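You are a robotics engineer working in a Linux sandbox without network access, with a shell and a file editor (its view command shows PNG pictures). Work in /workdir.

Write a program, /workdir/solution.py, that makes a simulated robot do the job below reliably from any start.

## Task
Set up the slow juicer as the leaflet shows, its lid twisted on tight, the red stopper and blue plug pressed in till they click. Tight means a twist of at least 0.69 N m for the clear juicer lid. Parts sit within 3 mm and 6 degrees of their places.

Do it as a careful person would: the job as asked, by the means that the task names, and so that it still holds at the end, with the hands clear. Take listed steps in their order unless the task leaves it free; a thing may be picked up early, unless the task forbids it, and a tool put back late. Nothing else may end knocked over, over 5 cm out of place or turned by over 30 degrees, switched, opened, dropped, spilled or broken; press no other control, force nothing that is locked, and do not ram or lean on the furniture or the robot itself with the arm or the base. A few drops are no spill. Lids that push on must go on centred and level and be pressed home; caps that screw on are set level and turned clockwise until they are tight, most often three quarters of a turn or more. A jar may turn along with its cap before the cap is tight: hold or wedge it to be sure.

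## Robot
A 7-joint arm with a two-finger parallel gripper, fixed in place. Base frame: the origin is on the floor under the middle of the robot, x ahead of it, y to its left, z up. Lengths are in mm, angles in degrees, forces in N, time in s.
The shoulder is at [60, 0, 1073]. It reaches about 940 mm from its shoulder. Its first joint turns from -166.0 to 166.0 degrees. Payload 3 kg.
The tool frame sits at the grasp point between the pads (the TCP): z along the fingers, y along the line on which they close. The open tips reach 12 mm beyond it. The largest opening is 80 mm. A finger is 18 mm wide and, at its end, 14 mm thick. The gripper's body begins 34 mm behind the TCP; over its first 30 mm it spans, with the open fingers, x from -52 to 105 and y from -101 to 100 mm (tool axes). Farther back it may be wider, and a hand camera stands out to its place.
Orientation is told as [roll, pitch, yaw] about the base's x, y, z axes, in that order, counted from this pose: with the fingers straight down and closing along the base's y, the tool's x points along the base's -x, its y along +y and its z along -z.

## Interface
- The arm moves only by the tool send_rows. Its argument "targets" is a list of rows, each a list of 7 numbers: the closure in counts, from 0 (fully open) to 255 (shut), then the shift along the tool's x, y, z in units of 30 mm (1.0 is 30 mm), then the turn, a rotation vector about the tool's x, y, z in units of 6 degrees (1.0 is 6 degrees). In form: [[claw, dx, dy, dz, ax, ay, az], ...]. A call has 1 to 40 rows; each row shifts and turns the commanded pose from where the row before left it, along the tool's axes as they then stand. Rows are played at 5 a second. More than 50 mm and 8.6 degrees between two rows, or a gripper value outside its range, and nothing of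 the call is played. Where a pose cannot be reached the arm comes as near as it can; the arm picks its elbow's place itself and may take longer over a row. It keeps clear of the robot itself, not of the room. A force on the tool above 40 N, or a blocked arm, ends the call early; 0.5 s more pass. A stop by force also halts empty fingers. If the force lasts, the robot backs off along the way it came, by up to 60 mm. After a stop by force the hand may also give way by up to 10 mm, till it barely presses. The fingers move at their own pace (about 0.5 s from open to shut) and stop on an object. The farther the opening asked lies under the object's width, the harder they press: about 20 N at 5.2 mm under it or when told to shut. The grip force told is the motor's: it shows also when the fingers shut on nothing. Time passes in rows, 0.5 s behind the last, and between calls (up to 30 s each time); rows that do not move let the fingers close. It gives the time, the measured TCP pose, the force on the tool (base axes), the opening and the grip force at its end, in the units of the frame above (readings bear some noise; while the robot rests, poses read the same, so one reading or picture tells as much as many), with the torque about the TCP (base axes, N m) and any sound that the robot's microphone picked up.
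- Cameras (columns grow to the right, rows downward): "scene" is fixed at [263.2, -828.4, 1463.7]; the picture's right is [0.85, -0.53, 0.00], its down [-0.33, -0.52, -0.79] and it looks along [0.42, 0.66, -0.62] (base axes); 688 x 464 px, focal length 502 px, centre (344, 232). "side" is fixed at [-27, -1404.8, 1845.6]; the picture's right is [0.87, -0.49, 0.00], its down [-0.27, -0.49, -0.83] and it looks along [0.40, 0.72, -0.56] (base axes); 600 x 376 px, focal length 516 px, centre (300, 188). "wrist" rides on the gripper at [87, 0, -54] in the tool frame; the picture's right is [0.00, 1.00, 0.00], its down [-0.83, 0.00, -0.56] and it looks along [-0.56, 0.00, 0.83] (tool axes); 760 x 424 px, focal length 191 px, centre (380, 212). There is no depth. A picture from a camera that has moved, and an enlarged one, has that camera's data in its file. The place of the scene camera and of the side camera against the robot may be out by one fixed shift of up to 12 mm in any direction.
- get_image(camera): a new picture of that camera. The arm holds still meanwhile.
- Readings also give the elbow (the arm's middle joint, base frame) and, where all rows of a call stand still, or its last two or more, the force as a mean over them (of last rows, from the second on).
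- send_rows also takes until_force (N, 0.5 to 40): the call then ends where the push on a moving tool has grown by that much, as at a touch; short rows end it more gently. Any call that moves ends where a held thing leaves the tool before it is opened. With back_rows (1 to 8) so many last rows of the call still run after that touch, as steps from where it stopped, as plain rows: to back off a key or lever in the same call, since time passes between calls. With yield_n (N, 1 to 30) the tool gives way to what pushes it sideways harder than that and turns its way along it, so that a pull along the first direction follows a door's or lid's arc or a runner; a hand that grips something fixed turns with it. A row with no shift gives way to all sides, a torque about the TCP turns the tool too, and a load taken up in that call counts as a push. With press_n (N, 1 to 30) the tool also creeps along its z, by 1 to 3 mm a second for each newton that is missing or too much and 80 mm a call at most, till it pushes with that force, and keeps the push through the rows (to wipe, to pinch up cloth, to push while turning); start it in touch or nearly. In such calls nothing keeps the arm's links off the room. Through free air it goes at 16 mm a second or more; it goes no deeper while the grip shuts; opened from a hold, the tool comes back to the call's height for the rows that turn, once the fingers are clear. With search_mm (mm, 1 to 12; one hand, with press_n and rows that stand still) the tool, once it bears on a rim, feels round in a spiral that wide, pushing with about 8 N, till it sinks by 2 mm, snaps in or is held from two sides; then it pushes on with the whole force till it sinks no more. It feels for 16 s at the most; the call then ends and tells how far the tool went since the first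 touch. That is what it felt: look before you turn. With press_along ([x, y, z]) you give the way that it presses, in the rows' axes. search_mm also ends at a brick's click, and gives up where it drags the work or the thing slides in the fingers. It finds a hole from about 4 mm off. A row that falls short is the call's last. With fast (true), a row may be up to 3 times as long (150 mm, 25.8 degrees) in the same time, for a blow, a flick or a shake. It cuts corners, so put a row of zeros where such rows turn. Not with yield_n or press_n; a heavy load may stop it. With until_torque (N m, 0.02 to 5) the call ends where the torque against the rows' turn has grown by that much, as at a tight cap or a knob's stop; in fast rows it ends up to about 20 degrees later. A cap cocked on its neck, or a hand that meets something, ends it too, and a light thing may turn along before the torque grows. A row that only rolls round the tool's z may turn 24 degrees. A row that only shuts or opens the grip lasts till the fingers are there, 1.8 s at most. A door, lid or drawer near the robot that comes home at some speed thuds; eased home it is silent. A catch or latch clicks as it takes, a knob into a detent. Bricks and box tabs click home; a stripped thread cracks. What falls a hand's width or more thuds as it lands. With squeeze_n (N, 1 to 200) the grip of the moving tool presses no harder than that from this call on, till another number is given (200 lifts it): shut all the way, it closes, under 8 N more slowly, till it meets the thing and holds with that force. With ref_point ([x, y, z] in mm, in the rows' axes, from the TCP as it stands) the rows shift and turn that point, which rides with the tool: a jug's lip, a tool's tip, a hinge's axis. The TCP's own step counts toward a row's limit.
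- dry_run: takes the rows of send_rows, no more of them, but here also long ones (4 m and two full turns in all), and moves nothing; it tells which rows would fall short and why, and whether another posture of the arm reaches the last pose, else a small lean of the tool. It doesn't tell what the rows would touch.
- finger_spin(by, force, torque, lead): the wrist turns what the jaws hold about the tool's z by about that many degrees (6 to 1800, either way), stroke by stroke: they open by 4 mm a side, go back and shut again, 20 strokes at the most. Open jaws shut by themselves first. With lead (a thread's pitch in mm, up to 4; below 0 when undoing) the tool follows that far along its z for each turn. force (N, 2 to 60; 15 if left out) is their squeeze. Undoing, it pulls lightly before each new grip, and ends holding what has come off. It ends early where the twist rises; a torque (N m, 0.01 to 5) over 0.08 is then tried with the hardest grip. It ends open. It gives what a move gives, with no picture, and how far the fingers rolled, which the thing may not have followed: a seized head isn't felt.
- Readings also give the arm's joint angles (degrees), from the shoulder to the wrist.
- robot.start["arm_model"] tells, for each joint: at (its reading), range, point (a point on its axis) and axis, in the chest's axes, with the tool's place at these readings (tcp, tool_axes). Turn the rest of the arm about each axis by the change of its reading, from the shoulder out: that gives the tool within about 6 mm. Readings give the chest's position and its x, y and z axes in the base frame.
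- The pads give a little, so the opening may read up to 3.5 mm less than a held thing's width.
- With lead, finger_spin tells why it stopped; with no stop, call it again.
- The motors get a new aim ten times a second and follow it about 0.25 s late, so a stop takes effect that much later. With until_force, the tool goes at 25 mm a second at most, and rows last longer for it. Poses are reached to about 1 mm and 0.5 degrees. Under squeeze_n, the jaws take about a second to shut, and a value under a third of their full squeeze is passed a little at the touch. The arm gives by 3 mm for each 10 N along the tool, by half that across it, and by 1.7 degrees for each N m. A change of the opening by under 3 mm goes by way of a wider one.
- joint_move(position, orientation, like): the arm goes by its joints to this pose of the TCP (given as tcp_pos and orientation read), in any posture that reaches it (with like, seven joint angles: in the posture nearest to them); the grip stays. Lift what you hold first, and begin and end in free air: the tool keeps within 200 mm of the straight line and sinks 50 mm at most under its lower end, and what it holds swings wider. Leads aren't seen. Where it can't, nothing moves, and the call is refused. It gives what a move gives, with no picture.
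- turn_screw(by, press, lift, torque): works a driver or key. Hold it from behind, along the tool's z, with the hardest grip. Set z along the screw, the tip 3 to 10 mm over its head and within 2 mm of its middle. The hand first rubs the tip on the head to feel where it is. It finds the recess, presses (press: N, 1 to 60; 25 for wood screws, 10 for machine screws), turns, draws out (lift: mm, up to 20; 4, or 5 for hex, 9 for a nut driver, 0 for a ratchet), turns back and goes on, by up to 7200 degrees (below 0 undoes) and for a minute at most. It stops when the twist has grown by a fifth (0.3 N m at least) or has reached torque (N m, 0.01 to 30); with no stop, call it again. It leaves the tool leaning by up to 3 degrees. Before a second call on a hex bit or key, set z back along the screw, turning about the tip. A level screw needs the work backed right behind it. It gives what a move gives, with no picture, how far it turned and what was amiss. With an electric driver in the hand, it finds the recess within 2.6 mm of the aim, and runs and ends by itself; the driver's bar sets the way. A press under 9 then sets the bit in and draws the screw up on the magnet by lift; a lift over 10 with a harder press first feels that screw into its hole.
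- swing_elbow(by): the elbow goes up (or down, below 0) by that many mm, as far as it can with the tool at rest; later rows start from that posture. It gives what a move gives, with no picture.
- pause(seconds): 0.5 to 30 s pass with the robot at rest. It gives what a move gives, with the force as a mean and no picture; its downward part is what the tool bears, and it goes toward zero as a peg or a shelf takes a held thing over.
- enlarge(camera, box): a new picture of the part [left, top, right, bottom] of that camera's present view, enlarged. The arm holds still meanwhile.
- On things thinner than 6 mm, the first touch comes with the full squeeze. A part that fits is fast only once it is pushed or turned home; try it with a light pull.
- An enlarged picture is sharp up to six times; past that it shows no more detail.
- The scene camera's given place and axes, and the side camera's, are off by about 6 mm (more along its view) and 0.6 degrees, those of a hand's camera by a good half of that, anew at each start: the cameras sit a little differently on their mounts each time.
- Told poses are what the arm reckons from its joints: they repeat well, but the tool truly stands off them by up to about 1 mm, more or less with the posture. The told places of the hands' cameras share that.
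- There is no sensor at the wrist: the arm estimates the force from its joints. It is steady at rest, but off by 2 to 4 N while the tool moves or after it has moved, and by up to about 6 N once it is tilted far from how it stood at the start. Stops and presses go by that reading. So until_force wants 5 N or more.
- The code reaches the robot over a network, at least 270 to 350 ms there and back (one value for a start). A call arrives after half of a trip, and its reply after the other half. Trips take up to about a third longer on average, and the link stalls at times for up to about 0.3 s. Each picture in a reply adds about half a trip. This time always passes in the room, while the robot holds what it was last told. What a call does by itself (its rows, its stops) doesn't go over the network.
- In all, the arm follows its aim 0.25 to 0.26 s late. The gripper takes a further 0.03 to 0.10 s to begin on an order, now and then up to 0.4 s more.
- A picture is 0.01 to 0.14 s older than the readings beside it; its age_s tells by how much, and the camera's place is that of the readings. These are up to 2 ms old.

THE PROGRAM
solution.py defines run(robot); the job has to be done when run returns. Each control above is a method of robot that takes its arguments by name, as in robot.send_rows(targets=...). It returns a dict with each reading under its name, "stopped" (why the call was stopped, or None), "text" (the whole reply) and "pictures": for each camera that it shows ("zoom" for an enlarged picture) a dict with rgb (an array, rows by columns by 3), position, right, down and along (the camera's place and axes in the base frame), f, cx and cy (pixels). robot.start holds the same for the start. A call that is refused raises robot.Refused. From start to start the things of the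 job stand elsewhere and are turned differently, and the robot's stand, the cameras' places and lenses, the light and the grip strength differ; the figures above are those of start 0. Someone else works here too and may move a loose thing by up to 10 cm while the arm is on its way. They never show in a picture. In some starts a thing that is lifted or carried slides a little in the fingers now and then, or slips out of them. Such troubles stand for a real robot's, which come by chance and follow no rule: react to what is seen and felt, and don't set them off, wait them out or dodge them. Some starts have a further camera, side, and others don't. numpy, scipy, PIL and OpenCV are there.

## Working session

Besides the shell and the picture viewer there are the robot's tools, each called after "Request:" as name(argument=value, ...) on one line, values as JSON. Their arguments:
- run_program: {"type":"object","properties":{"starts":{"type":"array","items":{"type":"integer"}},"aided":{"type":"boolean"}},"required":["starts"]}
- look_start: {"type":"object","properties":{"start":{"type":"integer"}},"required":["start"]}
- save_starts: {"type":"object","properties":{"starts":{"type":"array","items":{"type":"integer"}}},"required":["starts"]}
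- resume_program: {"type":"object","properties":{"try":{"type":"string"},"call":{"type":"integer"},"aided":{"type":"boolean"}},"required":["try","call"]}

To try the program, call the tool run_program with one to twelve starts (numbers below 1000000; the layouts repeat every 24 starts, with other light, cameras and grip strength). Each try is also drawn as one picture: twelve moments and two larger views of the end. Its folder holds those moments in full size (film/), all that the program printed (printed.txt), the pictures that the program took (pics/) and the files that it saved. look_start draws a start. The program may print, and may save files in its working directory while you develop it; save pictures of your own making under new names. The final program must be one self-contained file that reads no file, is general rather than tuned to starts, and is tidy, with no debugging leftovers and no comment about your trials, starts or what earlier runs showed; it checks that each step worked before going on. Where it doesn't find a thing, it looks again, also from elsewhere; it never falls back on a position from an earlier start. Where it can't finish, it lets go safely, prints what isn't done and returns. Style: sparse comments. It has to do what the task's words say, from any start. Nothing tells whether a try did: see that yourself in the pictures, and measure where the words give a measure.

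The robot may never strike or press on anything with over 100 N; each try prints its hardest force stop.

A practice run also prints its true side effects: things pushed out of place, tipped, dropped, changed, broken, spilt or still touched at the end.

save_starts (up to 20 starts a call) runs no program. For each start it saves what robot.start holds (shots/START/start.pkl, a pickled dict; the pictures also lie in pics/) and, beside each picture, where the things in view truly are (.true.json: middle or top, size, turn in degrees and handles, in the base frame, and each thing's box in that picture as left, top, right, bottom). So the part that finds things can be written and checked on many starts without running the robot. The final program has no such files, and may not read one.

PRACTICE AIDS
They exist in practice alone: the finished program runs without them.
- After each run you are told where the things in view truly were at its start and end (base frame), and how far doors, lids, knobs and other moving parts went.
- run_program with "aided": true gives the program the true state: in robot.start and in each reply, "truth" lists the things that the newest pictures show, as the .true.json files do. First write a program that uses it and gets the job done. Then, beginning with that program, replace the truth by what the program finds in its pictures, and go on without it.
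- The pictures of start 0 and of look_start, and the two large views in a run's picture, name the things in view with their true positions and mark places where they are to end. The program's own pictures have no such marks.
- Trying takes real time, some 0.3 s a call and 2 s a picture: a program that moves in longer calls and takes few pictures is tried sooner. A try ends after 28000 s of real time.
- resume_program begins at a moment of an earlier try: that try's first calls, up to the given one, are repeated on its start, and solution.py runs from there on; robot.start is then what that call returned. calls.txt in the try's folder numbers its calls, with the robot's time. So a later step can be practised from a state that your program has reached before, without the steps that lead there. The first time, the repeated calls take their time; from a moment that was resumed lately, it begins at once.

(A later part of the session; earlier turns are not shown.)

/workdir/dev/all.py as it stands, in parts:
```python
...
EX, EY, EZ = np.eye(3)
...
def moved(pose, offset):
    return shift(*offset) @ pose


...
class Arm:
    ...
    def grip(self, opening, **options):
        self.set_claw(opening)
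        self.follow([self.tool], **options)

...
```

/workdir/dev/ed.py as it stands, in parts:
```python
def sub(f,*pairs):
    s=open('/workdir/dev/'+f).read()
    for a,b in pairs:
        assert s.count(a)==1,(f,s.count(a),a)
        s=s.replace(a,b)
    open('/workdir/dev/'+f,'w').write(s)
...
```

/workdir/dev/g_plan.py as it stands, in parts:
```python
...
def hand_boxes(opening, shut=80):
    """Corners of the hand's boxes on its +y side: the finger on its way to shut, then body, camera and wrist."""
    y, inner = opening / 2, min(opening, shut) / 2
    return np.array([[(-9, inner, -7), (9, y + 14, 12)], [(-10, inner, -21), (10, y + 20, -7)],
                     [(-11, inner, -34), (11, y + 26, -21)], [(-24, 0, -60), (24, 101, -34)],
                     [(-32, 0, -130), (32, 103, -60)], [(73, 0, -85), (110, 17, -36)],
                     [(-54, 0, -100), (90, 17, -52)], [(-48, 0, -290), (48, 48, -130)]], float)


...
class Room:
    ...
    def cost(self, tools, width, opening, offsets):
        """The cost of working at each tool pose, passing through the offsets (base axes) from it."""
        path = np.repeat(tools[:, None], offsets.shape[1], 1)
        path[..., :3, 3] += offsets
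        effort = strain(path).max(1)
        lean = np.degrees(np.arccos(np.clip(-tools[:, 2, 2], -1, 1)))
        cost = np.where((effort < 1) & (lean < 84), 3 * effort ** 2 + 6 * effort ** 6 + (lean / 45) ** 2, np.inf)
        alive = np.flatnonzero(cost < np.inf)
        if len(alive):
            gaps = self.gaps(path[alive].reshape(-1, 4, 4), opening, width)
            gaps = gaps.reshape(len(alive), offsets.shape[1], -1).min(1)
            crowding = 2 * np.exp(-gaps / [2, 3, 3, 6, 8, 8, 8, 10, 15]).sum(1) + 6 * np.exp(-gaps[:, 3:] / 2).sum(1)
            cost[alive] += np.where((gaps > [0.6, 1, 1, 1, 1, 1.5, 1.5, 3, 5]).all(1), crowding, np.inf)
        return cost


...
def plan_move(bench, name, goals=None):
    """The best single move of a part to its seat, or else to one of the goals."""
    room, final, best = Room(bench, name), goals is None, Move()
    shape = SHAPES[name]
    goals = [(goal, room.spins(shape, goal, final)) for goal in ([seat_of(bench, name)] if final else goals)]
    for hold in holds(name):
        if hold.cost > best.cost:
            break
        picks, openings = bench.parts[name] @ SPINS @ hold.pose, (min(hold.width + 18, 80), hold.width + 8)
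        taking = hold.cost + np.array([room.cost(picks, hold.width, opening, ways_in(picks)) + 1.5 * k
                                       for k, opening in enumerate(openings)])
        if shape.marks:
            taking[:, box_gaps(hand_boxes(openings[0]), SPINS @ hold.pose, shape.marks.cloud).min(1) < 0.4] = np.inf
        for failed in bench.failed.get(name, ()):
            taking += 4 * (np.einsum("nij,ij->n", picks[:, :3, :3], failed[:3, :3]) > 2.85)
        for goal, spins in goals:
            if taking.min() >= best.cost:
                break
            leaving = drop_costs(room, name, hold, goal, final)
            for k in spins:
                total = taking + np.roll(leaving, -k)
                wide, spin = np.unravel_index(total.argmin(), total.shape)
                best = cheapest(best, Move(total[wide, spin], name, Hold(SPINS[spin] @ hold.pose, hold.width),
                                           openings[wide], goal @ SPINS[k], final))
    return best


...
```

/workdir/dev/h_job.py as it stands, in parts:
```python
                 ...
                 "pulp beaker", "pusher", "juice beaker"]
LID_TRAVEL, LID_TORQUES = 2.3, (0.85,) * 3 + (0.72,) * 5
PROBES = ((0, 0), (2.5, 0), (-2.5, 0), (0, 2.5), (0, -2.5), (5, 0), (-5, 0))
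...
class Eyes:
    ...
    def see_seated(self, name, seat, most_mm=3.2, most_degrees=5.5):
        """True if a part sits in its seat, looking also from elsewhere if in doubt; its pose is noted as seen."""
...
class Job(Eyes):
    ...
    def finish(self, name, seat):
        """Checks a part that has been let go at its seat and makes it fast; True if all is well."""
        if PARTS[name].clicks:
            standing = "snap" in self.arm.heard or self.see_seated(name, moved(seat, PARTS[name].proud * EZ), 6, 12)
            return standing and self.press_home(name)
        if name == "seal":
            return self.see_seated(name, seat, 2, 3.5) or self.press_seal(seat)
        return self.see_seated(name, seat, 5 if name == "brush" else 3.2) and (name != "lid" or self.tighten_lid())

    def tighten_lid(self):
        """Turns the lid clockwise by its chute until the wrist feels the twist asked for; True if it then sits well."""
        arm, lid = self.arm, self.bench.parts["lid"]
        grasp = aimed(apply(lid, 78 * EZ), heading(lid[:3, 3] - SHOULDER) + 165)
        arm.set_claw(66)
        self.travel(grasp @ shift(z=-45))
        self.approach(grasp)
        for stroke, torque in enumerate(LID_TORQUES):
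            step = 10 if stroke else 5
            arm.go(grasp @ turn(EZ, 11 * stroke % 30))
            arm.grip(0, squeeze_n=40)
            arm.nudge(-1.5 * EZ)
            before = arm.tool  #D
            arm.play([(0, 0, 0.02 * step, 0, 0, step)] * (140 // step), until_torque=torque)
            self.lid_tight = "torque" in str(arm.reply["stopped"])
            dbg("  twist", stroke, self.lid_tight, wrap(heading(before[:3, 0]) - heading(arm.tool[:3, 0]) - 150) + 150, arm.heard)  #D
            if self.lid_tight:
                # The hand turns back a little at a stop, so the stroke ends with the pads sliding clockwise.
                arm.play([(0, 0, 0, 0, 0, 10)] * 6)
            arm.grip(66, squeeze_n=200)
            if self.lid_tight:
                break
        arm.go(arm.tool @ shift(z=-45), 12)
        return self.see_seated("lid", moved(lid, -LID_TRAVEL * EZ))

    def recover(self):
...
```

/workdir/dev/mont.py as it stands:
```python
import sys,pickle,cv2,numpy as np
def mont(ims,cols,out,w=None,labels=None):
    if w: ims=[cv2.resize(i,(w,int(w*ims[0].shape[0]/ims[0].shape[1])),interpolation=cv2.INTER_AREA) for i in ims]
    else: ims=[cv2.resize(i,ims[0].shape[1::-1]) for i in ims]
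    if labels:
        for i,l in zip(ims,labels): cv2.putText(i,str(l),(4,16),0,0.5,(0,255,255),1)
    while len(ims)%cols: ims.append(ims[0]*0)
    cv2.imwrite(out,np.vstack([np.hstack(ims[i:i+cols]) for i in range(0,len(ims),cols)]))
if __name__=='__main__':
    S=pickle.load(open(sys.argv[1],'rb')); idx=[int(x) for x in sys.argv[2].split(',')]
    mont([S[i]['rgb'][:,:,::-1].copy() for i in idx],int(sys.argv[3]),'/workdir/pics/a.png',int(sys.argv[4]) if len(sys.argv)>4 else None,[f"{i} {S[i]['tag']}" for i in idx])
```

```bash
cd /workdir/dev; cat e_fit.py d_view.py
```

```text
# ---------------------------------------------------------------- fitting

class Matches:
    """Candidate picture edges for every model edge point, in mm across the edge."""

    def __init__(self, shape, poses, views, reach):
        rows = []
        for number, (pose, view) in enumerate(zip(poses, views)):
            points, pixels, normals, slope = view.edges(shape, pose)
            if len(points) < 8:
                continue
            scale = norm(slope)[:, None]
            strength, offset = view.crossings(pixels, normals, max(3, int(np.ceil(reach * np.median(scale)))))
            best = np.argsort(-strength * np.exp(-(offset / scale / max(reach, 2)) ** 2), axis=1)[:, :4]
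            share = 25 / (len(points) + 40) / np.maximum(1 / scale[:, 0], 0.25) ** 2
            rows.append((points, slope / scale, np.take_along_axis(offset, best, 1) / scale,
                         np.take_along_axis(strength, best, 1), 1 / scale[:, 0], share, np.full(len(points), number)))
        self.found = bool(rows)
        if rows:
            self.points, self.way, self.offset, self.strength, self.pixel, self.share, self.view = map(
                np.concatenate, zip(*rows))

    def jacobian(self, pivot):
        return np.c_[self.way, np.cross(self.points - pivot, self.way)]

    def nearest(self, travel, width):
        """Weight and remaining gap of each point's likeliest edge after it has travelled so far."""
        gap = self.offset - travel[..., None]
        weight = self.strength * np.exp(-0.5 * (gap / np.maximum(width, 0.8 * self.pixel)[:, None]) ** 2)
        best = weight.argmax(-1)[..., None]
        return np.take_along_axis(weight, best, -1)[..., 0], np.take_along_axis(gap, best, -1)[..., 0]

    def solve(self, jacobian, stiffness, rest, reach, tries):
        """Reweighted least squares from several starts, with a spring toward rest."""
        mean_square = jacobian.T @ jacobian / len(jacobian)
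        spread = np.linalg.cholesky(np.linalg.inv(mean_square * 25 / reach ** 2 + stiffness))
        x = np.random.default_rng(0).normal(size=(tries, len(rest))) @ spread.T
        x[0] = 0
        for width in reach * np.array([0.45, 0.35, 0.28, 0.22, 0.2]):
            weight, gap = self.nearest(x @ jacobian.T, width)
            weighted = jacobian.T * (weight * self.share)[:, None]
            force = (weighted @ gap[..., None])[..., 0] + (rest - x) @ stiffness
            x = x + np.linalg.solve(weighted @ jacobian + stiffness, force[..., None])[..., 0]
        gain = self.nearest(x @ jacobian.T, width)[0] @ (self.share * np.maximum(width, self.pixel) ** 2)
        return x[np.argmax(gain - 0.5 * (((x - rest) @ stiffness) * (x - rest)).sum(1))]


def springs(mm, degrees, axes=np.eye(3), lever=(0, 0, 0)):
    """Stiffness of a belief that a pose is right to so many mm and degrees along and about the axes.

    The belief holds at the end of a lever from the shape's middle.
    """
    both = np.kron(np.eye(2), axes)
    both[3:, :3] = np.cross(lever, axes.T).T
    return both @ np.diag(np.r_[np.ones(3) * mm, np.ones(3) * np.radians(degrees)] ** -2.0) @ both.T


RESTING = springs([2, 2, 0.3], [0.6, 0.6, 4])


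class Fit:
    """The pose of a shape that best explains some pictures, with a score from 0 to 1 for each picture."""

    def __init__(self, shape, pose, views, reach=4.0, belief=None):
        belief = springs(15, 30) if belief is None else belief
        guess, slips = pose, np.zeros((len(views), 3))
        self.pose, self.score, self.scores, self.seen = pose, 0.0, np.zeros(len(views)), np.zeros(len(views))
        for round_, width in enumerate((reach, max(reach / 2, 1.5), 1.5)):
            matches = Matches(shape, [moved(pose, s) for s in slips], views, width)
            if not matches.found:
                return
            pivot = apply(pose, shape.middle)
            jacobian = np.hstack([matches.jacobian(pivot)] +
                                 [matches.way * (matches.view == k)[:, None] for k in range(len(views))])
            stiffness = np.diag(np.r_[np.zeros(6), np.repeat([v.error ** -2 for v in views], 3)])
            stiffness[:6, :6] = belief
            if not shape.period:
                stiffness[3:6, 3:6] += 1e6 * np.outer(pose[:3, 2], pose[:3, 2])
            rest = np.r_[apply(guess, shape.middle) - pivot,
                         Rotation.from_matrix(guess[:3, :3] @ pose[:3, :3].T).as_rotvec(), -slips.ravel()]
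            x = matches.solve(jacobian, stiffness, rest, width, (12, 6, 1)[round_])
            pose, slips = twisted(pose, x[:6], pivot), slips + x[6:].reshape(-1, 3)
        weight = matches.nearest(jacobian @ x, 0.4)[0]
        self.pose = pose
        for k, view in enumerate(views):
            mine = weight[matches.view == k]
            if len(mine):
                hue, seen = view.hues(shape, pose, slips[k:k + 1])
                self.scores[k], self.seen[k] = mine.sum() / (len(mine) + 5) * min(1, hue[0] / 0.75), seen[0]
        self.score = float(self.scores @ self.seen / (self.seen.sum() + 0.1))


def sight_base(guess, view):
    """The base's pose as one picture has it."""
    offsets, options = np.vstack([grid(20, 2) + z * EZ for z in (-6, -2, 2, 6)]), []
    for yaw in (-2, 0, 2):
        scores = rough_scores(BASE, guess @ turn(EZ, yaw), offsets, [view], 1.5)
        options += [(scores[k], moved(guess @ turn(EZ, yaw), offsets[k])) for k in np.argsort(-scores)[:3]]
    fits = [Fit(BASE, pose, [view], 4, springs(8, [0.5, 0.5, 3])) for _, pose in sorted(options, key=lambda o: -o[0])[:5]]
    return max(fits, key=lambda f: f.score)


def calibrate(guess, views):
    """The base's pose and the hand camera's true mount, from pictures of the base taken all round."""
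    fits = [sight_base(guess, view) for view in views]
    rows = [fit.score ** 2 * np.c_[np.eye(3, 2), -view.tool[:3, :3], apply(fit.pose, 50 * EZ) - (BOARD + 50) * EZ]
            for fit, view in zip(fits, views)]
    rows = np.vstack(rows + [0.02 * np.eye(3, 6, 2)])
    x = np.linalg.lstsq(rows[:, :5], rows[:, 5], rcond=None)[0]
    base = shift(*x[:2], BOARD) @ turn(EZ, heading(sum(fit.score * fit.pose[:3, 0] for fit in fits)))
    mount, stiffness = moved(MOUNT, x[2:]), np.zeros((12, 12))
    stiffness[:6, :6], stiffness[6:, 6:] = springs([30, 30, 0.01], [0.01, 0.01, 10]), springs(4, 0.4)
    for reach in (3, 3, 2, 1.5, 1.5):
        for view in views:
            view.pose = view.tool @ mount
        matches = Matches(BASE, [base] * len(views), views, reach)
        if not matches.found:
            break
        jacobian = np.c_[matches.jacobian(base[:3, 3]), np.zeros((len(matches.view), 6))]
        for k, view in enumerate(views):
            mine = matches.view == k
            jacobian[mine, 6:] = -matches.jacobian(view.eye)[mine] @ np.kron(np.eye(2), view.tool[:3, :3])
        rest = np.r_[np.zeros(6), MOUNT[:3, 3] - mount[:3, 3],
                     Rotation.from_matrix(MOUNT[:3, :3] @ mount[:3, :3].T).as_rotvec()]
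        x = matches.solve(jacobian, stiffness, rest, reach, 12 if reach > 2 else 1)
        base, mount = twisted(base, x[:6], base[:3, 3]), twisted(mount, x[6:], mount[:3, 3])
    for view in views:
        view.pose = view.tool @ mount
    return base, mount


def rough_scores(shape, pose, offsets, views, tolerance):
    """A quick score of the pose at many offsets; colour first, then edges where the colour agrees."""
    hues, seen = np.transpose([view.hues(shape, pose, offsets, 30) for view in views], (1, 0, 2))
    hue = (hues * seen).sum(0) / (seen.sum(0) + 0.1)
    scores = np.zeros(len(offsets))
    alive = np.flatnonzero(hue > 0.3)
    if len(alive):
        middle = offsets[alive[np.argmin(norm(offsets[alive] - offsets[alive].mean(0)))]]
        for view, weight in zip(views, seen[:, alive]):
            if weight.any():
                scores[alive] += weight * view.outlines(shape, moved(pose, middle), offsets[alive] - middle, tolerance)
    return (scores / (seen.sum(0) + 0.3) + 0.1) * np.minimum(hue / 0.75, 1)


def grid(half, step):
    ticks = np.arange(-half, half + 1e-6, step)
    return np.stack(np.meshgrid(ticks, ticks, [0.0]), -1).reshape(-1, 3)


def best_spin(shape, pose, views):
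    """The pose turned about its own axis to where the pictures agree best."""
    options = [pose @ turn(EZ, a) for a in np.arange(0, shape.period, 4)]
    still = np.zeros((1, 3))

    def worth(option):
        return sum((v.outlines(shape.marks, option, still, 2.0)[0] + 0.3) * v.hues(shape.marks, option, still)[0][0]
                   for v in views)
    return max(options, key=worth) if options else pose


def find_base(views):
    """The base's pose from wide pictures: a big red patch at table height, then its outline."""
    best = None
    for view in views:
        count, _, stats, middles = cv2.connectedComponentsWithStats(np.uint8(view.colour("red") > 0.5))
        for k in 1 + np.argsort(-stats[1:, 4])[:4]:
            ray = view.pose[:3, :3] @ np.r_[(middles[k] - view.centre) / view.f, 1]
            spot = view.eye + ray * (BOARD + 45 - view.eye[2]) / ray[2]
            if ray[2] > 0 or norm(spot - SHOULDER) > 1100:
                continue
            offsets, options = grid(72, 6), []
            for yaw in heading(spot - SHOULDER) - 90 + np.arange(-84, 85, 7):
                pose = shift(*spot[:2], BOARD) @ turn(EZ, yaw)
                scores = rough_scores(BASE, pose, offsets, [view], 4.0)
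                options.append((scores.max(), moved(pose, offsets[scores.argmax()])))
            for _, pose in sorted(options, key=lambda o: -o[0])[:3]:
                fit = Fit(BASE, pose, [view], 7, springs([30, 30, 0.1], [0.1, 0.1, 20]))
                if best is None or fit.score > best.score:
                    best = fit
    return best


def find_leaflet(base, views):
    """The leaflet's pose, somewhere behind the board."""
    offsets, options = grid(140, 7), []
    for yaw in range(-21, 22, 3):
        pose = base @ shift(170, 240, TABLE - BOARD) @ turn(EZ, yaw)
        scores = rough_scores(LEAFLET, pose, offsets, views, 6.0)
        options.append((scores.max(), moved(pose, offsets[scores.argmax()])))
    fits = [Fit(LEAFLET, pose, views, 12, springs([30, 30, 0.1], [0.1, 0.1, 10]))
            for _, pose in sorted(options, key=lambda o: -o[0])[:3]]
    return max(fits, key=lambda f: f.score)


class Bench:
    """The table with the board and the base on it, the parts as last seen, and the grasps that failed on them."""

    def __init__(self, base, leaflet=None, parts=(), failed=()):
        self.base, self.leaflet, self.parts, self.failed = base, leaflet, dict(parts), dict(failed)

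    def changed(self, parts):
        """A copy with some parts elsewhere; None takes a part away."""
        parts = {name: pose for name, pose in {**self.parts, **parts}.items() if pose is not None}
        return Bench(self.base, self.leaflet, parts, self.failed)

    def local(self, points):
        return apply(inv(self.base), points)

    def ground(self, points):
        p = self.local(points)
        return np.where((np.abs(p[..., 0]) < 420) & (np.abs(p[..., 1] + 60) < 170), BOARD, TABLE)

    def things(self, without=()):
        return [(BASE, self.base), (HOLDERS, self.base)] + [
            (SHAPES[name], pose) for name, pose in self.parts.items() if name not in without]

    def screen(self, views, *without, also=()):
        """Tells the views what may hide a thing."""
        for view in views:
            view.screens = [*view.hand, *self.things(without), *also]
            if "base" in without:
                view.screens = [s for s in view.screens if s[0] is not BASE]
        return views

    def stances(self, shape, spot, half, thorough):
        """Ways in which a part may lie near a spot: upright, tipped over an edge of the board, or any way."""
        x, y, _ = self.local(spot)
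        near = half + min(shape.radius, 55)
        edges = [a for a, gap in ((0, x - 420), (90, y - 110), (180, x + 420), (270, y + 230)) if abs(gap) < near]
        tips = [(0, 0)] + [(a, t) for a in edges for t in ((11, 24) if shape.size > 30 else (28,))]
        if thorough:
            tips = [(0, 180)] + [(a, 20) for a in range(0, 360, 45)] + [(a, shape.lying) for a in range(0, 360, 20)]
        return [frame(self.base[:3, :3]) @ turn(EZ, a) @ turn(EY, t) for a, t in tips]

    def search(self, name, views, spots, half, thorough=False):
        """The best fit of a part whose middle is within half (mm) of one of the spots."""
        shape, options = SHAPES[name], []
        core, step = shape.core, min(4.0, shape.size / 5)
        others = self.things([name])
        self.screen(views, name)
        for spot in spots:
            spot = np.r_[spot[:2], BOARD + shape.height / 2]
            facing = [v for v in views if v.inside(v.project(spot + grid(half, half))[0]).mean() > 0.3]
            facing = sorted(facing, key=lambda v: norm(v.eye - spot) / v.f)[:3]
            if not facing or rough_colour(core, spot, half, facing) < 0.25:
                continue
            for stance in self.stances(core, spot, half, thorough):
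                pose = moved(stance, spot - apply(stance, shape.middle))
                offsets, cloud = grid(half, step), apply(pose, core.hull)
                feet = cloud[cloud[:, 2] < cloud[:, 2].min() + 25][::2]
                offsets[:, 2] = (self.ground(feet + offsets[:, None]) - feet[:, 2]).max(1)
                scores = rough_scores(core, pose, offsets, facing, 0.6 * step)
                for k in np.argsort(-scores)[:12]:
                    option = moved(pose, offsets[k])
                    if scores[k] > 0.1 and not overlaps(core, option, others):
                        options.append((scores[k], option, facing))
                        break
        fits = [Fit(core, pose, facing, 1.2 * step + 1)
                for _, pose, facing in sorted(options, key=lambda o: -o[0])[:20 if thorough else 6]]
        fits = [f for f in fits if self.rests(core, f.pose) and not overlaps(core, f.pose, others)]
        if not fits:
            return None
        pose = max(fits, key=lambda f: f.score).pose
        views = [v for v in views if v.inside(v.project(apply(pose, shape.middle))[0], -20)]
        return self.settle(shape, Fit(shape, best_spin(shape, pose, views), views, 3), views)

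    def settle(self, shape, fit, views):
        """The fit stood or laid on the board or the table, if it is nearly so and the pictures agree."""
        middle, axis = apply(fit.pose, shape.middle), fit.pose[:3, 2]
        standing = angle(axis, EZ) < 9
        pose = shift(*middle) @ swing(axis, EZ if standing else axis) @ shift(*-middle) @ fit.pose
        cloud, ray = apply(pose, shape.hull), middle - views[-1].eye
        rise = self.ground(middle) - cloud[:, 2].min()
        lying = axis[2] < 0.5 and not np.ptp(self.ground(cloud))
        if not (standing and abs(rise) < 8 or lying and abs(rise) < 5):
            return fit
        sideways = ray[:2] * np.clip(rise / min(ray[2], -1), -0.05, 0.05)
        rested = Fit(shape, moved(pose, (*sideways, rise)), views, 3, RESTING)
        return rested if rested.score > 0.88 * fit.score else fit

    def rests(self, shape, pose):
        cloud = apply(pose, shape.hull)
        return -7 < (cloud[:, 2] - self.ground(cloud)).min() < 14


def rough_colour(shape, spot, half, views):
    """The most of a shape's main colour that the views show in a patch of its size near a spot."""
    points = spot + grid(half + 12, 4)
    side = int(round(np.sqrt(len(points))))
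    best = 0.0
    for view in views:
        rows, columns, inside = view.cells(points)
        patch = (view.colour(shape.main_colour)[rows, columns] * inside).astype(np.float32).reshape(side, side)
        best = max(best, cv2.blur(patch, (3, 3)).max())
    return best


def overlaps(shape, pose, others):
    middle = apply(pose, shape.middle)
    for other, at in others:
        if other is not HOLDERS and norm(apply(at, other.middle) - middle) < shape.size + other.size:
            points = apply(inv(at) @ pose, shape.hull)
            if (other.distance(points) < -3).mean() > 0.05 or other.distance(apply(inv(at), [middle]))[0] < 0:
                return True
            if other is not BASE and norm((apply(at, other.middle) - middle)[:2]) < 0.7 * other.core.radius:
                return True
    return False


# ---------------------------------------------------------------- pictures

def within(values, limits, softness):
    return np.clip(0.5 + np.minimum(values - limits[0], limits[1] - values) / softness, 0, 1)


class View:
    """One picture with its camera, prepared for edge and colour look-ups."""

    def __init__(self, picture, tool=None, mount=None):
        self.rgb, self.f, self.tool = np.ascontiguousarray(picture["rgb"]), picture["f"], tool
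        self.centre = np.array([picture["cx"], picture["cy"]]) - 0.5
        axes = np.array([picture["right"], picture["down"], picture["along"]], float).T
        self.pose = frame(axes, picture["position"]) if tool is None else tool @ mount
        self.error = 8.0 if tool is None else 0.5
        self.limit = np.array(self.rgb.shape[1::-1]) - 1
        self.hand, self.screens, self.maps = [], [], {}
        tone = cv2.GaussianBlur(np.sqrt(self.rgb.astype(np.float32) + 12), (0, 0), 1.0)
        gx, gy = cv2.Scharr(tone, -1, 1, 0) / 32, cv2.Scharr(tone, -1, 0, 1) / 32
        tensor = np.dstack([(gx * gx).sum(2), (gx * gy).sum(2), (gy * gy).sum(2)])
        noise = np.quantile(tensor[::3, ::3, 0] + tensor[::3, ::3, 2], 0.3)
        self.tensor = tensor / np.float32(max(noise, 2e-4))

    @property
    def eye(self):
        return self.pose[:3, 3]

    def project(self, points):
        q = (points - self.eye) @ self.pose[:3, :3]
        depth = np.maximum(q[..., 2], 1e-3)
        return self.centre + self.f * q[..., :2] / depth[..., None], depth

    def inside(self, pixels, margin=2):
        return ((pixels > margin) & (pixels < self.limit - margin)).all(-1)

    def cells(self, points):
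        """Row and column of each point, and whether it is in the picture."""
        pixels = self.project(points)[0]
        at = np.clip(pixels + 0.5, 0, self.limit).astype(int)
        return at[..., 1], at[..., 0], self.inside(pixels)

    def unscreened(self, points):
        free = np.ones(len(points), bool)
        if len(points):
            rays = unit(points - self.eye)
            for shape, pose in self.screens:
                offset = apply(pose, shape.middle) - self.eye
                if norm(np.cross(rays, offset)).min() < shape.size:
                    back = inv(pose)
                    free &= ~shape.hides(apply(back, points), apply(back, self.eye))
        return free

    def colour(self, name):
        """How well each pixel agrees with a colour, from 0 to 1."""
        if "hsv" not in self.maps:
            smooth = cv2.GaussianBlur(self.rgb, (0, 0), 1.0).astype(np.float32)
            hsv = cv2.cvtColor(smooth + 3, cv2.COLOR_RGB2HSV)
            hsv[..., 0], hsv[..., 2] = wrap(hsv[..., 0] - 140) + 140, hsv[..., 2] / np.quantile(hsv[::4, ::4, 2], 0.8)
            self.maps["hsv"] = hsv.astype(np.float16)
        if name not in self.maps:
            agree = 1.0
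            for channel, (limits, softness) in enumerate(zip(COLOURS[name], (6, 0.08, 0.12))):
                if limits:
                    agree = agree * within(self.maps["hsv"][..., channel].astype(np.float32), limits, softness)
            self.maps[name] = agree.astype(np.float16)
        return self.maps[name]

    def edge_distance(self):
        """Pixels to the nearest edge, for each of eight edge directions."""
        if "edges" not in self.maps:
            xx, xy, yy = np.moveaxis(self.tensor, 2, 0)
            size, way = np.minimum(np.hypot(xx - yy, 2 * xy) ** 0.5 * 50, 2e4), np.arctan2(2 * xy, xx - yy) / 2
            edges = cv2.Canny((size * np.cos(way)).astype(np.int16), (size * np.sin(way)).astype(np.int16),
                              130, 220, L2gradient=True) > 0
            gaps = [cv2.distanceTransform(np.uint8(~edges | (np.abs(wrap(way - k * np.pi / 8, np.pi)) > 0.33)),
                                          cv2.DIST_L2, 3) for k in range(8)]
            self.maps["edges"] = np.minimum(gaps, 250).astype(np.float16)
        return self.maps["edges"]

    def edges(self, shape, pose):
        """The shape's visible edge points: place, pixel, normal in the picture, pixels per mm of shift."""
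        points, tangents = shape.edges(apply(inv(pose), self.eye))
        points, tangents = apply(pose, points), tangents @ pose[:3, :3].T
        pixels, depth = self.project(points)
        run = self.project(points + 0.1 * tangents)[0] - pixels
        keep = self.inside(pixels) & (norm(run) * depth / self.f > 0.02) & self.unscreened(points)
        points, pixels, depth, normals = points[keep], pixels[keep], depth[keep], unit(run[keep, ::-1] * [-1, 1])
        slope = np.c_[normals * self.f, -((pixels - self.centre) * normals).sum(1)] / depth[:, None]
        return points, pixels, normals, slope @ self.pose[:3, :3].T

    def crossings(self, pixels, normals, reach):
        """Strength (0 to 1) and exact offset of the picture's edges along each normal."""
        steps = np.arange(-reach - 1, reach + 2)
        at = (pixels[:, None] + steps[:, None] * normals[:, None]).astype(np.float32)
        xx, xy, yy = np.moveaxis(cv2.remap(self.tensor, at, None, cv2.INTER_LINEAR), 2, 0)
        nx, ny = normals[:, :1], normals[:, 1:]
        across = np.maximum(xx * nx * nx + 2 * xy * nx * ny + yy * ny * ny, 0)
        size = np.sqrt(across)
        low, mid, high = size[:, :-2], size[:, 1:-1], size[:, 2:]
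        power = np.maximum(across - 6 * (xx + yy - across), 0)[:, 1:-1]
        strength = np.where((mid > low) & (mid >= high), power / (power + 16), 0)
        return strength, steps[1:-1] + np.clip(0.5 * (low - high) / np.minimum(low + high - 2 * mid, -1e-6), -0.5, 0.5)

    def hues(self, shape, pose, offsets, most=70):
        """Colour agreement, and the share of the shape in view, for each offset of the pose."""
        points, colours = shape.patches(apply(inv(pose), self.eye), most)
        points = apply(pose, points)
        free = self.unscreened(points)
        rows, columns, inside = self.cells(points + offsets[:, None])
        inside = inside & free
        agree = np.zeros(inside.shape)
        for name in set(colours):
            mine = colours == name
            agree[:, mine] = self.colour(name)[rows[:, mine], columns[:, mine]]
        seen = inside.sum(1)
        return (agree * inside).sum(1) / np.maximum(seen, 1), seen / max(len(points), 1)

    def outlines(self, shape, pose, offsets, tolerance, most=80):
        """How nearly the shape's edges lie on picture edges of their direction, for each offset of the pose."""
        points, _, normals, slope = self.edges(shape, pose)
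        if len(points) < 6:
            return np.zeros(len(offsets))
        pick = np.linspace(0, len(points) - 1, min(most, len(points))).astype(int)
        way = np.round(np.arctan2(normals[pick, 1], normals[pick, 0]) * 8 / np.pi).astype(int)
        rows, columns, inside = self.cells(points[pick] + offsets[:, None])
        width = max(tolerance * np.median(norm(slope)), 1.5)
        near, cross = (np.exp(-0.5 * (self.edge_distance()[k % 8, rows, columns].astype(np.float32) / width) ** 2)
                       for k in (way, way + 4))
        return ((near - 0.4 * cross) * inside).sum(1) / (inside.sum(1) + 4)
```

```bash
cd /workdir/dev; cat b_shape.py z_debug.py b.sh ed.py rl.py s.py c.py m.py
```

```text
# ---------------------------------------------------------------- solids

# hue, saturation, and brightness relative to the bright part of the picture
COLOURS = {
    "red": ((-20, 13), (0.42, 2), (-1, 9)),
    "orange": ((14, 35), (0.64, 2), (0.3, 9)),
    "brown": ((8, 34), (0.27, 0.8), (-1, 0.8)),
    "gold": ((28, 54), (0.55, 2), (-1, 1.1)),
    "yellow": ((36, 62), (0.5, 2), (0.3, 9)),
    "green": ((68, 130), (0.35, 2), (-1, 9)),
    "blue": ((195, 235), (0.38, 2), (-1, 9)),
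    "black": (None, (-1, 0.42), (-1, 0.58)),
    "grey": (None, (-1, 0.2), (0.25, 9)),
    "white": (None, (-1, 0.22), (0.5, 9)),
    "clear": (None, (-1, 0.23), (0.46, 9)),
    "smoke": (None, (-1, 0.4), (0.22, 9)),
}


class Lathe:
    """A body of revolution; the outline (r, z) is closed and runs outward along the bottom first.

    Blunt corners show no edge, and a body without a colour only takes up room.
    """

    def __init__(self, colour, outline, at=(0, 0), blunt=()):
        self.colour, self.at = colour, np.array([*at, 0.0])
        self.solid = colour not in ("clear", "smoke")
        self.a = np.array(outline, float)
        self.b = np.roll(self.a, -1, 0)
        self.along = unit(self.b - self.a)
        self.length = norm(self.b - self.a)
        self.out = np.c_[self.along[:, 1], -self.along[:, 0]]
        self.faces = np.flatnonzero(self.a[:, 0] + self.b[:, 0] > 0)
        self.corners = [i for i in range(len(self.a)) if self.a[i, 0] > 0 and i not in blunt]

    def creases(self, step):
        """Points, tangents and outward normals of the circular edges."""
        for i in self.corners:
            r, z = self.a[i]
            radial = ring(1, int(np.clip(2 * np.pi * r / step, 10, 90)))
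            nr, nz = unit(self.out[i] + self.out[i - 1])
            yield self.at + r * radial + z * EZ, np.cross(EZ, radial), nr * radial + nz * EZ

    def outlines(self, eye, step):
        eye = eye - self.at
        for i in self.faces:
            (nr, nz), (r, z) = self.out[i], self.a[i]
            count = int(self.length[i] / step + 0.4)
            cos = (nr * r - nz * (eye[2] - z)) / (nr * norm(eye[:2]) + 1e-9)
            if nr < 0.1 or abs(cos) > 0.98 or not count or not self.colour:
                continue
            rz = self.a[i] + np.outer((np.arange(count) + 0.5) / count, self.b[i] - self.a[i])
            for side in (-1, 1):
                phi = np.arctan2(eye[1], eye[0]) + side * np.arccos(cos)
                basis = np.array([[np.cos(phi), np.sin(phi), 0], EZ])
                both = np.tile([self.along[i] @ basis, self.out[i] @ basis], (count, 1, 1))
                yield self.at + rz @ basis, both[:, 0], both[:, 1]

    def skin(self, step):
        for i in self.faces:
            count = max(1, int(self.length[i] / step + 0.5))
            for s in (np.arange(count) + 0.5) / count:
                r, z = self.a[i] + s * (self.b[i] - self.a[i])
                radial = ring(1, max(3, int(2 * np.pi * r / step)))
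                yield self.at + r * radial + z * EZ, self.out[i, 0] * radial + self.out[i, 1] * EZ

    def hides(self, points, eye):
        p, d, f = points - self.at, eye - points, self.faces
        nr, nz = self.out[f].T
        k = (self.out[f] * self.a[f]).sum(1) - p[:, 2:] * nz
        m = d[:, 2:] * nz
        qa = nr ** 2 * (d[:, :2] ** 2).sum(1)[:, None] - m ** 2
        qb = nr ** 2 * (p[:, :2] * d[:, :2]).sum(1)[:, None] + k * m
        qc = nr ** 2 * (p[:, :2] ** 2).sum(1)[:, None] - k ** 2
        root = np.sqrt(np.maximum(qb ** 2 - qa * qc, 0))
        hit = np.zeros(len(p), bool)
        for sign in (-1, 1):
            t = (sign * root - qb) / np.where(np.abs(qa) < 1e-9, 1e-9, qa)
            dr = np.hypot(p[:, :1] + t * d[:, :1], p[:, 1:2] + t * d[:, 1:2]) - self.a[f, 0]
            dz = p[:, 2:] + t * d[:, 2:] - self.a[f, 1]
            s = dr * self.along[f, 0] + dz * self.along[f, 1]
            on = (np.abs(dr * nr + dz * nz) < 0.02) & (s >= 0) & (s <= self.length[f])
            hit |= (on & (t > 0) & (t < 1)).any(1)
        return hit

    def distance(self, points):
        p = points - self.at
        r, z = np.hypot(p[:, :1], p[:, 1:2]), p[:, 2:]
        f = self.faces
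        dr, dz = r - self.a[f, 0], z - self.a[f, 1]
        s = np.clip(dr * self.along[f, 0] + dz * self.along[f, 1], 0, self.length[f])
        gap = np.hypot(dr - s * self.along[f, 0], dz - s * self.along[f, 1]).min(1)
        spans = (z > self.a[f, 1]) != (z > self.b[f, 1])
        outside_of = (dr * self.along[f, 1] - dz * self.along[f, 0]) * self.along[f, 1] < 0
        return np.where((spans & outside_of).sum(1) % 2, -gap, gap)


class Block:
    """A box; only a box with sharp edges lends them to a fit."""

    def __init__(self, colour, low, high, pose=None, sharp=False):
        self.colour, self.sharp, self.solid = colour, sharp, True
        self.half = np.abs(np.subtract(high, low)) / 2
        self.pose = (np.eye(4) if pose is None else pose) @ shift(*np.add(low, high) / 2)
        self.back = inv(self.pose)

    def creases(self, step):
        for axis in range(3 if self.sharp else 0):
            count = int(2 * self.half[axis] / step)
            for signs in ((1, 1), (1, -1), (-1, 1), (-1, -1)):
                out = np.tile(np.insert(signs, axis, 0), (count, 1))
                p = out * self.half
                p[:, axis] = ((np.arange(count) + 0.5) / max(count, 1) * 2 - 1) * self.half[axis]
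                rot = self.pose[:3, :3]
                yield apply(self.pose, p), np.tile(rot[:, axis], (count, 1)), unit(out) @ rot.T

    def outlines(self, eye, step):
        return ()

    def skin(self, step):
        counts = np.maximum(1, 2 * self.half / step + 0.5).astype(int)
        for axis in range(3):
            for side in (-1, 1):
                ticks = [(np.arange(n) + 0.5) / n * 2 - 1 for n in counts]
                ticks[axis] = [side]
                p = np.stack(np.meshgrid(*ticks), -1).reshape(-1, 3) * self.half
                yield apply(self.pose, p), np.tile(side * self.pose[:3, axis], (len(p), 1))

    def hides(self, points, eye):
        p = apply(self.back, points)
        d = apply(self.back, eye) - p + 1e-9
        t0, t1 = (-self.half - p) / d, (self.half - p) / d
        return np.maximum(np.minimum(t0, t1).max(1), 0) < np.minimum(np.maximum(t0, t1).min(1), 1)

    def distance(self, points):
        q = np.abs(apply(self.back, points)) - self.half
        return norm(np.maximum(q, 0)) + np.minimum(q.max(1), 0)


class Wire:
    """A thin edge along a path, such as a rib or the outline of a plate."""
    solid, colour = False, None

    def __init__(self, path):
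        self.path = np.array(path, float)

    def creases(self, step):
        run = np.r_[0, np.cumsum(norm(np.diff(self.path, axis=0)))]
        s = np.arange(step / 2, run[-1], step)
        p, q = (np.stack([np.interp(s + ds, run, c) for c in self.path.T], 1) for ds in (0, 0.1))
        yield p, unit(q - p), np.tile(EZ, (len(p), 1))

    def outlines(self, eye, step):
        return ()

    def skin(self, step):
        return ()

    def distance(self, points):
        return np.full(len(points), np.inf)


class Shape:
    """A rigid thing made of solids, with its origin at the middle of its foot.

    The solids are round about the axis; marks are not, and repeat after period degrees.
    """

    def __init__(self, *solids, marks=(), period=0, lying=90, step=None):
        self.solids, self.period, self.lying = solids + tuple(marks), period, lying
        cloud = np.vstack([p for s in self.solids for p, *_ in (*s.skin(6), *s.creases(6))])
        self.height, self.radius = cloud[:, 2].max(), norm(cloud[:, :2]).max()
        self.middle = self.height / 2 * EZ
        self.size = norm(cloud - self.middle).max()
        self.step = step or min(self.size / 9, 5)
        self.fixed = [c for s in self.solids for c in s.creases(self.step)]
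        patches = [(p, n, s.colour) for s in self.solids for p, n in s.skin(1.4 * self.step)]
        self.cloud = np.vstack([c[0] for c in patches + self.fixed])
        self.hull = self.cloud[ConvexHull(self.cloud).vertices]
        patches = [p for p in patches if p[2] in COLOURS]
        if patches:
            order = np.random.default_rng(0).permutation(sum(len(p[0]) for p in patches))[:500]
            self.skin, self.normals = (np.vstack([p[i] for p in patches])[order] for i in (0, 1))
            self.colours = np.concatenate([[c] * len(p) for p, _, c in patches])[order]
            self.main_colour = max(sorted(set(self.colours)), key=list(self.colours).count)
        self.core = Shape(*solids, lying=lying) if marks else self
        self.marks = Marks(self, *marks) if marks else None

    def hides(self, points, eye):
        hidden = np.zeros(len(points), bool)
        for solid in self.solids:
            if solid.solid:
                hidden |= solid.hides(points, eye)
        return hidden

    def edges(self, eye):
        """Points and tangents of the edges seen from a point."""
        parts = self.fixed + [c for s in self.solids for c in s.outlines(eye, self.step)]
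        points, tangents, normals = (np.vstack([c[i] for c in parts]) for i in range(3))
        seen = ~self.hides(points + 0.25 * normals, eye)
        return points[seen], tangents[seen]

    def patches(self, eye, most):
        """Points of the surface seen from a point, and their colours."""
        index = np.flatnonzero((unit(eye - self.skin) * self.normals).sum(1) > 0.3)[:2 * most]
        index = index[~self.hides(self.skin[index] + 0.25 * self.normals[index], eye)][:most]
        return self.skin[index], self.colours[index]

    def distance(self, points):
        return np.min([s.distance(points) for s in self.solids], axis=0)


class Marks(Shape):
    """Only the marks of a shape, hidden by the whole of it."""

    def __init__(self, whole, *marks):
        super().__init__(*marks, step=3)
        self.hides = whole.hides




_LOG=open('log.txt','w'); _SHOTS=[]; _N=[0]
np.set_printoptions(precision=1,suppress=True,linewidth=200)
def dbg(*a):
    print(*[round(float(x),2) if isinstance(x,(float,np.floating)) else x for x in a],file=_LOG,flush=True)
def dbg_reply(arm,r):
    _N[0]=r.get('t',0)
    extra=[l for l in r.get('text','').split('\n') if l.strip() and not any(l.startswith(k) for k in ('t:','tcp_pos','orientation','ft_force','torque:','grip_width','gripper_force','joint angles','elbow','chest','joints allow'))]
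    dbg('    .',r.get('t'),'p',r['tcp_pos'],'F',r['ft_force'],'T',r.get('torque'),'w',r['grip_width'],r['gripper_force'],'|',' / '.join(extra)[:300])
def dbg_pose(P,ref):
    q=inv(ref)@P
    return f"d={q[:3,3]} tilt={angle(q[:3,2],EZ):.1f} yaw={heading(q[:3,0]):.1f}"
def dbg_view(tag,v,items=()):
    import pickle
    im=v.rgb[:,:,::-1].copy()
    for sh,T in items:
        for p in v.edges(sh,T)[1]: cv2.circle(im,(int(p[0]*16),int(p[1]*16)),12,(0,255,0),-1,cv2.LINE_AA,4)
    n=f"v{len(_SHOTS):03d}_{tag.replace(' ','_')}"; _SHOTS.append(n)
    cv2.imwrite(n+'.jpg',im,[1,85])
    dbg('  view',n,'#',getattr(v,'number',None))
_META=[]
def dbg_meta(job,v):
    import pickle
    _META.append(dict(tool=v.tool,mount=job.arm.mount,f=v.f,cx=v.centre[0]+.5,cy=v.centre[1]+.5,width=job.arm.width,held=job.held,in_hand=job.in_hand,t=_N[0],
        base=job.bench and job.bench.base,leaflet=job.bench and job.bench.leaflet,parts=job.bench and dict(job.bench.parts),loose=list(job.loose)))
    pickle.dump(_META,open('meta.pkl','wb')); v.number=len(_META)-1
def dbg_resume(robot,run,k):
    import pickle
    m=pickle.load(open(f'/workdir/runs/{run}/meta.pkl','rb'))[k]
    job=Job(robot); job.bench=Bench(m['base'],m['leaflet'],m['parts']); job.arm.mount=m['mount']; job.loose=m['loose']
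    job.held,job.in_hand=m['held'],m['in_hand']; job.arm.claw=255. if m['held'] else max(0.,255*(1-job.arm.width/80))
    return job
def dbg_scene(robot,tag,point,half=60,cam='scene'):
    v=View(robot.get_image(camera=cam)['pictures'][cam]); x,y=v.project(np.array(point))[0]
    z=robot.enlarge(camera=cam,box=[int(x-half),int(y-half*.67),int(x+half),int(y+half*.67)])['pictures']['zoom']
    dbg_view(tag,View(z))
#!/bin/sh
cd /workdir/dev
cat a_geom.py b_shape.py c_models.py d_view.py e_fit.py f_arm.py g_plan.py h_job.py > all.py
if [ "$1" = clean ]; then grep -v '#D$' all.py > ../solution.py; else cat all.py z_debug.py "$@" > ../solution.py; fi
python3 -c "import ast;ast.parse(open('/workdir/solution.py').read())"
def sub(f,*pairs):
    s=open('/workdir/dev/'+f).read()
    for a,b in pairs:
        assert s.count(a)==1,(f,s.count(a),a)
        s=s.replace(a,b)
    open('/workdir/dev/'+f,'w').write(s)
def span(f,a,b,new):
    s=open('/workdir/dev/'+f).read(); assert s.count(a)==1,(s.count(a),a)
    i=s.index(a); j=s.index(b,i) if b else len(s); open('/workdir/dev/'+f,'w').write(s[:i]+new+s[j:])
from calib0 import *
exec(open('g_plan.py').read())
def load(run,k):
    run=glob.glob(f'/workdir/runs/{run}*')[0]
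    m=pickle.load(open(run+'/meta.pkl','rb'))[k]
    f=sorted(glob.glob(run+'/pics/*zoom*.png'))[k]
    rgb=cv2.imread(f)[:,:,::-1]
    v=View(dict(rgb=rgb,f=m['f'],cx=m['cx'],cy=m['cy'],right=EX,down=EY,along=EZ,position=EZ),m['tool'],m['mount'])
    v.hand=[(hand_shape(m['width']),m['tool'])]
    return v,m
import sys,glob,re
def summary(run):
    L=[l.rstrip() for l in open(run+'/log.txt')]
    out=[]; cur=''
    for l in L:
        s=re.sub(r'\s+',' ',l.strip())
        if l.startswith('    . '):
            m=re.search(r'\| (.*)',s); x=m.group(1) if m else ''
            if 'stopped' in x and 'as much as was asked' not in x and 'torque' not in x and 'it sank' not in x or 'heard' in x and 'snap' not in x or 'short' in x: out.append('!'+s.split()[1]+' '+re.sub(r'stops so far.*? N / ','',x)[:90])
            continue
        if s.startswith('MOVE'):
            m=re.match(r'MOVE (.*) (True|False) (\S+) (\S+)',s); cur=m.group(1)
            out.append(('' if m.group(2)=='True' else '*')+cur[:5])
        elif s.startswith(('TROUBLE','not found','seated again','wiggle')): out.append('['+s[:90]+']')
        elif s.startswith('twist'): out.append('['+s+']')
        elif s.startswith('click'): out.append('['+s[:s.index('[')].strip()+']')
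        elif s.startswith('down') and (not s.startswith('down (0, 0)') or abs(float(re.search(r'(\S+) ?\] tilt',s).group(1)))>2.5): out.append('['+s+']')
        elif s.startswith(('tip','beside')): out.append('['+s+']')
        elif 'SLID' in s: out.append('['+s+']')
        elif s.startswith('locate') and cur: out.append('['+s+']')
    g=[float(m.group(1)) for l in L for m in [re.search(r' w \S+ (\S+) \|',l)] if m]
    print(run.split('/')[-1],'grip',max(g),' '.join(out).replace(' d=',' ').replace('tilt=','t').replace('yaw=','y'),'|',open(run+'/printed.txt').read()[-400:].strip())
if '-v' in sys.argv:
    k=sys.argv.index('-v'); run=glob.glob(f'/workdir/runs/{sys.argv[1]}*')[0]; t0,t1=map(float,sys.argv[k+1:k+3]); t=0
    for l in open(run+'/log.txt'):
        s=re.sub(r'\s+',' ',l.strip())
        if l.startswith('    . '):
            t=float(s.split()[1]); s=re.sub(r' T \[.*?\]','',s).replace('; the commanded pose now lies on the row\'s line, as far along as the tool got','').replace('the force on the tool changed by as much as was asked','force')
            s=re.sub(r'mean force: \[.*?\]','',s)
            if '-r' not in sys.argv: continue
        if t0<=t<=t1 and not s.startswith('check') : print(s[:230])
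else:
    for a in sys.argv[1:]:
        for run in sorted(glob.glob(f'/workdir/runs/{a}*')): summary(run)
import sys,glob,re,pickle
run=glob.glob(f'/workdir/runs/{sys.argv[1]}*')[0]; meta=pickle.load(open(run+'/meta.pkl','rb'))
calls=[l.split() for l in open(run+'/calls.txt')]; calls=[c for c in calls if c[0].isdigit()]
zooms=[c for c in calls if c[-1]=='enlarge']
for l in open(run+'/log.txt'):
    m=re.match(r'  view (\S+) # (\d+)',l)
    if m and re.search(sys.argv[2],m.group(1)): print(m.group(1),'look',m.group(2),'call',zooms[int(m.group(2))][:2])
import sys,glob,cv2
sys.path.insert(0,'/workdir/dev')
from mont import mont
run=glob.glob(f'/workdir/runs/{sys.argv[1]}*')[0]
fs=[]
for a in sys.argv[3:]:
    fs+=sorted(glob.glob(f'{run}/v{int(a):03d}*.jpg' if a.isdigit() else f'{run}/v*{a}*.jpg'))
c=int(sys.argv[2])
mont([cv2.imread(f) for f in fs],c,'/workdir/pics/a.png',min(760,1520//c),[f.split('/')[-1][:-4] for f in fs])
```

```bash
cd /workdir/dev; cat > /tmp/e.py <<'EOF'
from ed import *
sub('h_job.py',
('LID_TRAVEL, LID_TORQUES = 2.3, (0.85,) * 3 + (0.72,) * 5','LID_TRAVEL, LID_TORQUES = 2.3, (0.92, 0.85, 0.8) + (0.72,) * 5'),
('''            arm.grip(0, squeeze_n=40)
''','''            arm.grip(0, squeeze_n=28)
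'''),
('''            if self.lid_tight:
                # The hand turns back a little at a stop, so the stroke ends with the pads sliding clockwise.
''','''            if self.lid_tight and stroke:
                # The hand turns back at a stop from a quick stroke, so that ends with the pads sliding clockwise.
'''),
('''        """Turns the lid clockwise by its chute until the wrist feels the twist asked for; True if it then sits well."""''',
 '''        """Turns the lid clockwise by its chute until the wrist feels the twist asked for."""'''),
('''        return self.see_seated("lid", moved(lid, -LID_TRAVEL * EZ))
''','''        self.lid_tight &= self.see_seated("lid", moved(lid, -LID_TRAVEL * EZ), 5)
        self.bench.parts.setdefault("lid", moved(lid, -LID_TRAVEL * EZ))
'''),
('''        return self.see_seated(name, seat, 5 if name == "brush" else 3.2) and (name != "lid" or self.tighten_lid())
''','''        seated = self.see_seated(name, seat, 5 if name == "brush" else 3.2)
        if seated and name == "lid":
            self.tighten_lid()
        return seated
'''))
sub('g_plan.py',
('''                     [(-32, 0, -130), (32, 103, -60)], [(73, 0, -85), (110, 17, -36)],
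                     [(-54, 0, -100), (90, 17, -52)], [(-48, 0, -290), (48, 48, -130)]], float)''',
'''                     [(-32, 0, -145), (32, 103, -60)], [(73, 0, -85), (110, 17, -36)], [(0, 0, -100), (90, 14, -56)],
                     [(-54, 0, -100), (0, 19, -41)], [(-48, 0, -290), (48, 48, -130)]], float)'''),
('[2, 3, 3, 6, 8, 8, 8, 10, 15]','[2, 3, 3, 6, 8, 8, 8, 6, 10, 15]'),
('[0.6, 1, 1, 1, 1, 1.5, 1.5, 3, 5]','[0.6, 1, 1, 1, 1, 1.5, 1.5, 1, 3, 5]'),
('''        for failed in bench.failed.get(name, ()):
            taking += 4 * (np.einsum("nij,ij->n", picks[:, :3, :3], failed[:3, :3]) > 2.85)
''','''        taking += 4 * sum(np.einsum("nij,ij->n", picks[:, :3, :3], failed[:3, :3]) > 2.85
                          for failed in bench.failed.get(name, ())) ** 2
'''))
EOF
python3 /tmp/e.py 2>&1 || (cp /tmp/e.py e_tmp.py; python3 e_tmp.py; rm e_tmp.py); cat t14.py; cat calib0.py; ls /workdir/runs | tail -50; nproc
```

```text
Traceback (most recent call last):
  File "/tmp/e.py", line 1, in <module>
    from ed import *
ModuleNotFoundError: No module named 'ed'
from calib0 import *
exec(open('g_plan.py').read())
import time,sys
def guess(name,t,B):
    sh=SHAPES[name]; T=turn(EZ,t['yaw']); best=None
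    tilt=t.get('tilt',0)
    for a in (range(0,360,10) if tilt>3 else [0]):
        P=turn(EZ,a)@turn(EY,tilt)@turn(EZ,-a)@T; c=apply(P,sh.hull); P=moved(P,t['centre']-(c.min(0)+c.max(0))/2)
        c=apply(P,sh.cloud); e=abs((c[:,2]-Bench(B).ground(c)).min())
        if best is None or e<best[0]: best=e,P
    P=best[1]; c=apply(P,sh.cloud)
    return moved(P,-(c[:,2]-Bench(B).ground(c)).min()*EZ) if name!='brush' else B@shift(70,-160,0)
for s in map(int,sys.argv[1:]):
    th,B=truth(s); bench=Bench(B,pickle.load(open('leaf.pkl','rb'))[s]); o=[]; t0=time.time()
    for n in PARTS:
        if n in th: bench.parts[n]=guess(n,th[n],B)
    loose=list(PARTS)
    for n,p in PARTS.items():
        for k in range(6):
            if n not in bench.parts: break
            m=plan_next(bench,n,loose)
            if m.name is None: o.append(f'{n}:NONE'); break
            if not m.final or m.cost>5: o.append(f"{'' if m.final else '*'}{m.name[:6]}:{m.cost:.1f}/{angle(m.hold.pose[:3,2],-EZ):.0f}")
            if m.final: break
            bench.parts[m.name]=m.goal
        bench.parts[n]=seat_of(bench,n); loose.remove(n)
    print(s,' '.join(o),round(time.time()-t0),flush=True)
import sys,pickle
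for f in ['a_geom','b_shape','c_models','d_view','e_fit','f_arm']: exec(open(f'/workdir/dev/{f}.py').read())
np.set_printoptions(precision=2,suppress=True,linewidth=200)
from mont import mont
def draw(v,items,col=(0,255,0),scale=1):
    im=cv2.resize(v.rgb[:,:,::-1],None,fx=scale,fy=scale,interpolation=cv2.INTER_CUBIC)
    for sh,T in items:
        _,px,n,_=v.edges(sh,T)
        for p in (px+.5)*scale-.5: cv2.circle(im,(int(p[0]*16),int(p[1]*16)),12,col,-1,cv2.LINE_AA,4)
    return im
NAMES={'clear juice beaker':'juice beaker','black pulp beaker':'pulp beaker','green froth sieve':'sieve','clear juicing drum':'drum','yellow shaft seal':'seal','white wiper frame':'wiper','gold strainer basket':'strainer','brown auger':'auger','red hopper':'hopper','black pusher':'pusher','orange cleaning brush':'brush','clear juicer lid':'lid','red spout stopper':'stopper','blue pulp plug':'plug'}
import json,glob
def truth(s):
    th={}
    for f in glob.glob(f'/workdir/shots/{s}/pics/*.true.json'):
        for t in json.load(open(f))['things']: th[NAMES.get(t['name'],t['name'])]=t
    b=th['brush']; B=shift(*b['centre'][:2],762)@turn(EZ,b['yaw'])@shift(-70,160,0)
    return th,B
018_start2
018_start4
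019_start1
020_start3
020_start5
020_start6
020_start7
021_start6
022_start10
022_start11
022_start5
022_start6
022_start8
022_start9
023_start10
023_start12
023_start13
023_start14
023_start15
023_start8
024_start10
025_start14
025_start16
025_start17
025_start18
025_start19
025_start4
026_start8
027_start12
028_start0
028_start1
028_start18
029_start0
030_start0
031_start0
032_start12
033_start24
033_start25
033_start26
033_start27
033_start28
033_start29
033_start30
033_start31
033_start32
033_start33
033_start34
033_start35
034_start35
035_start35
2
```

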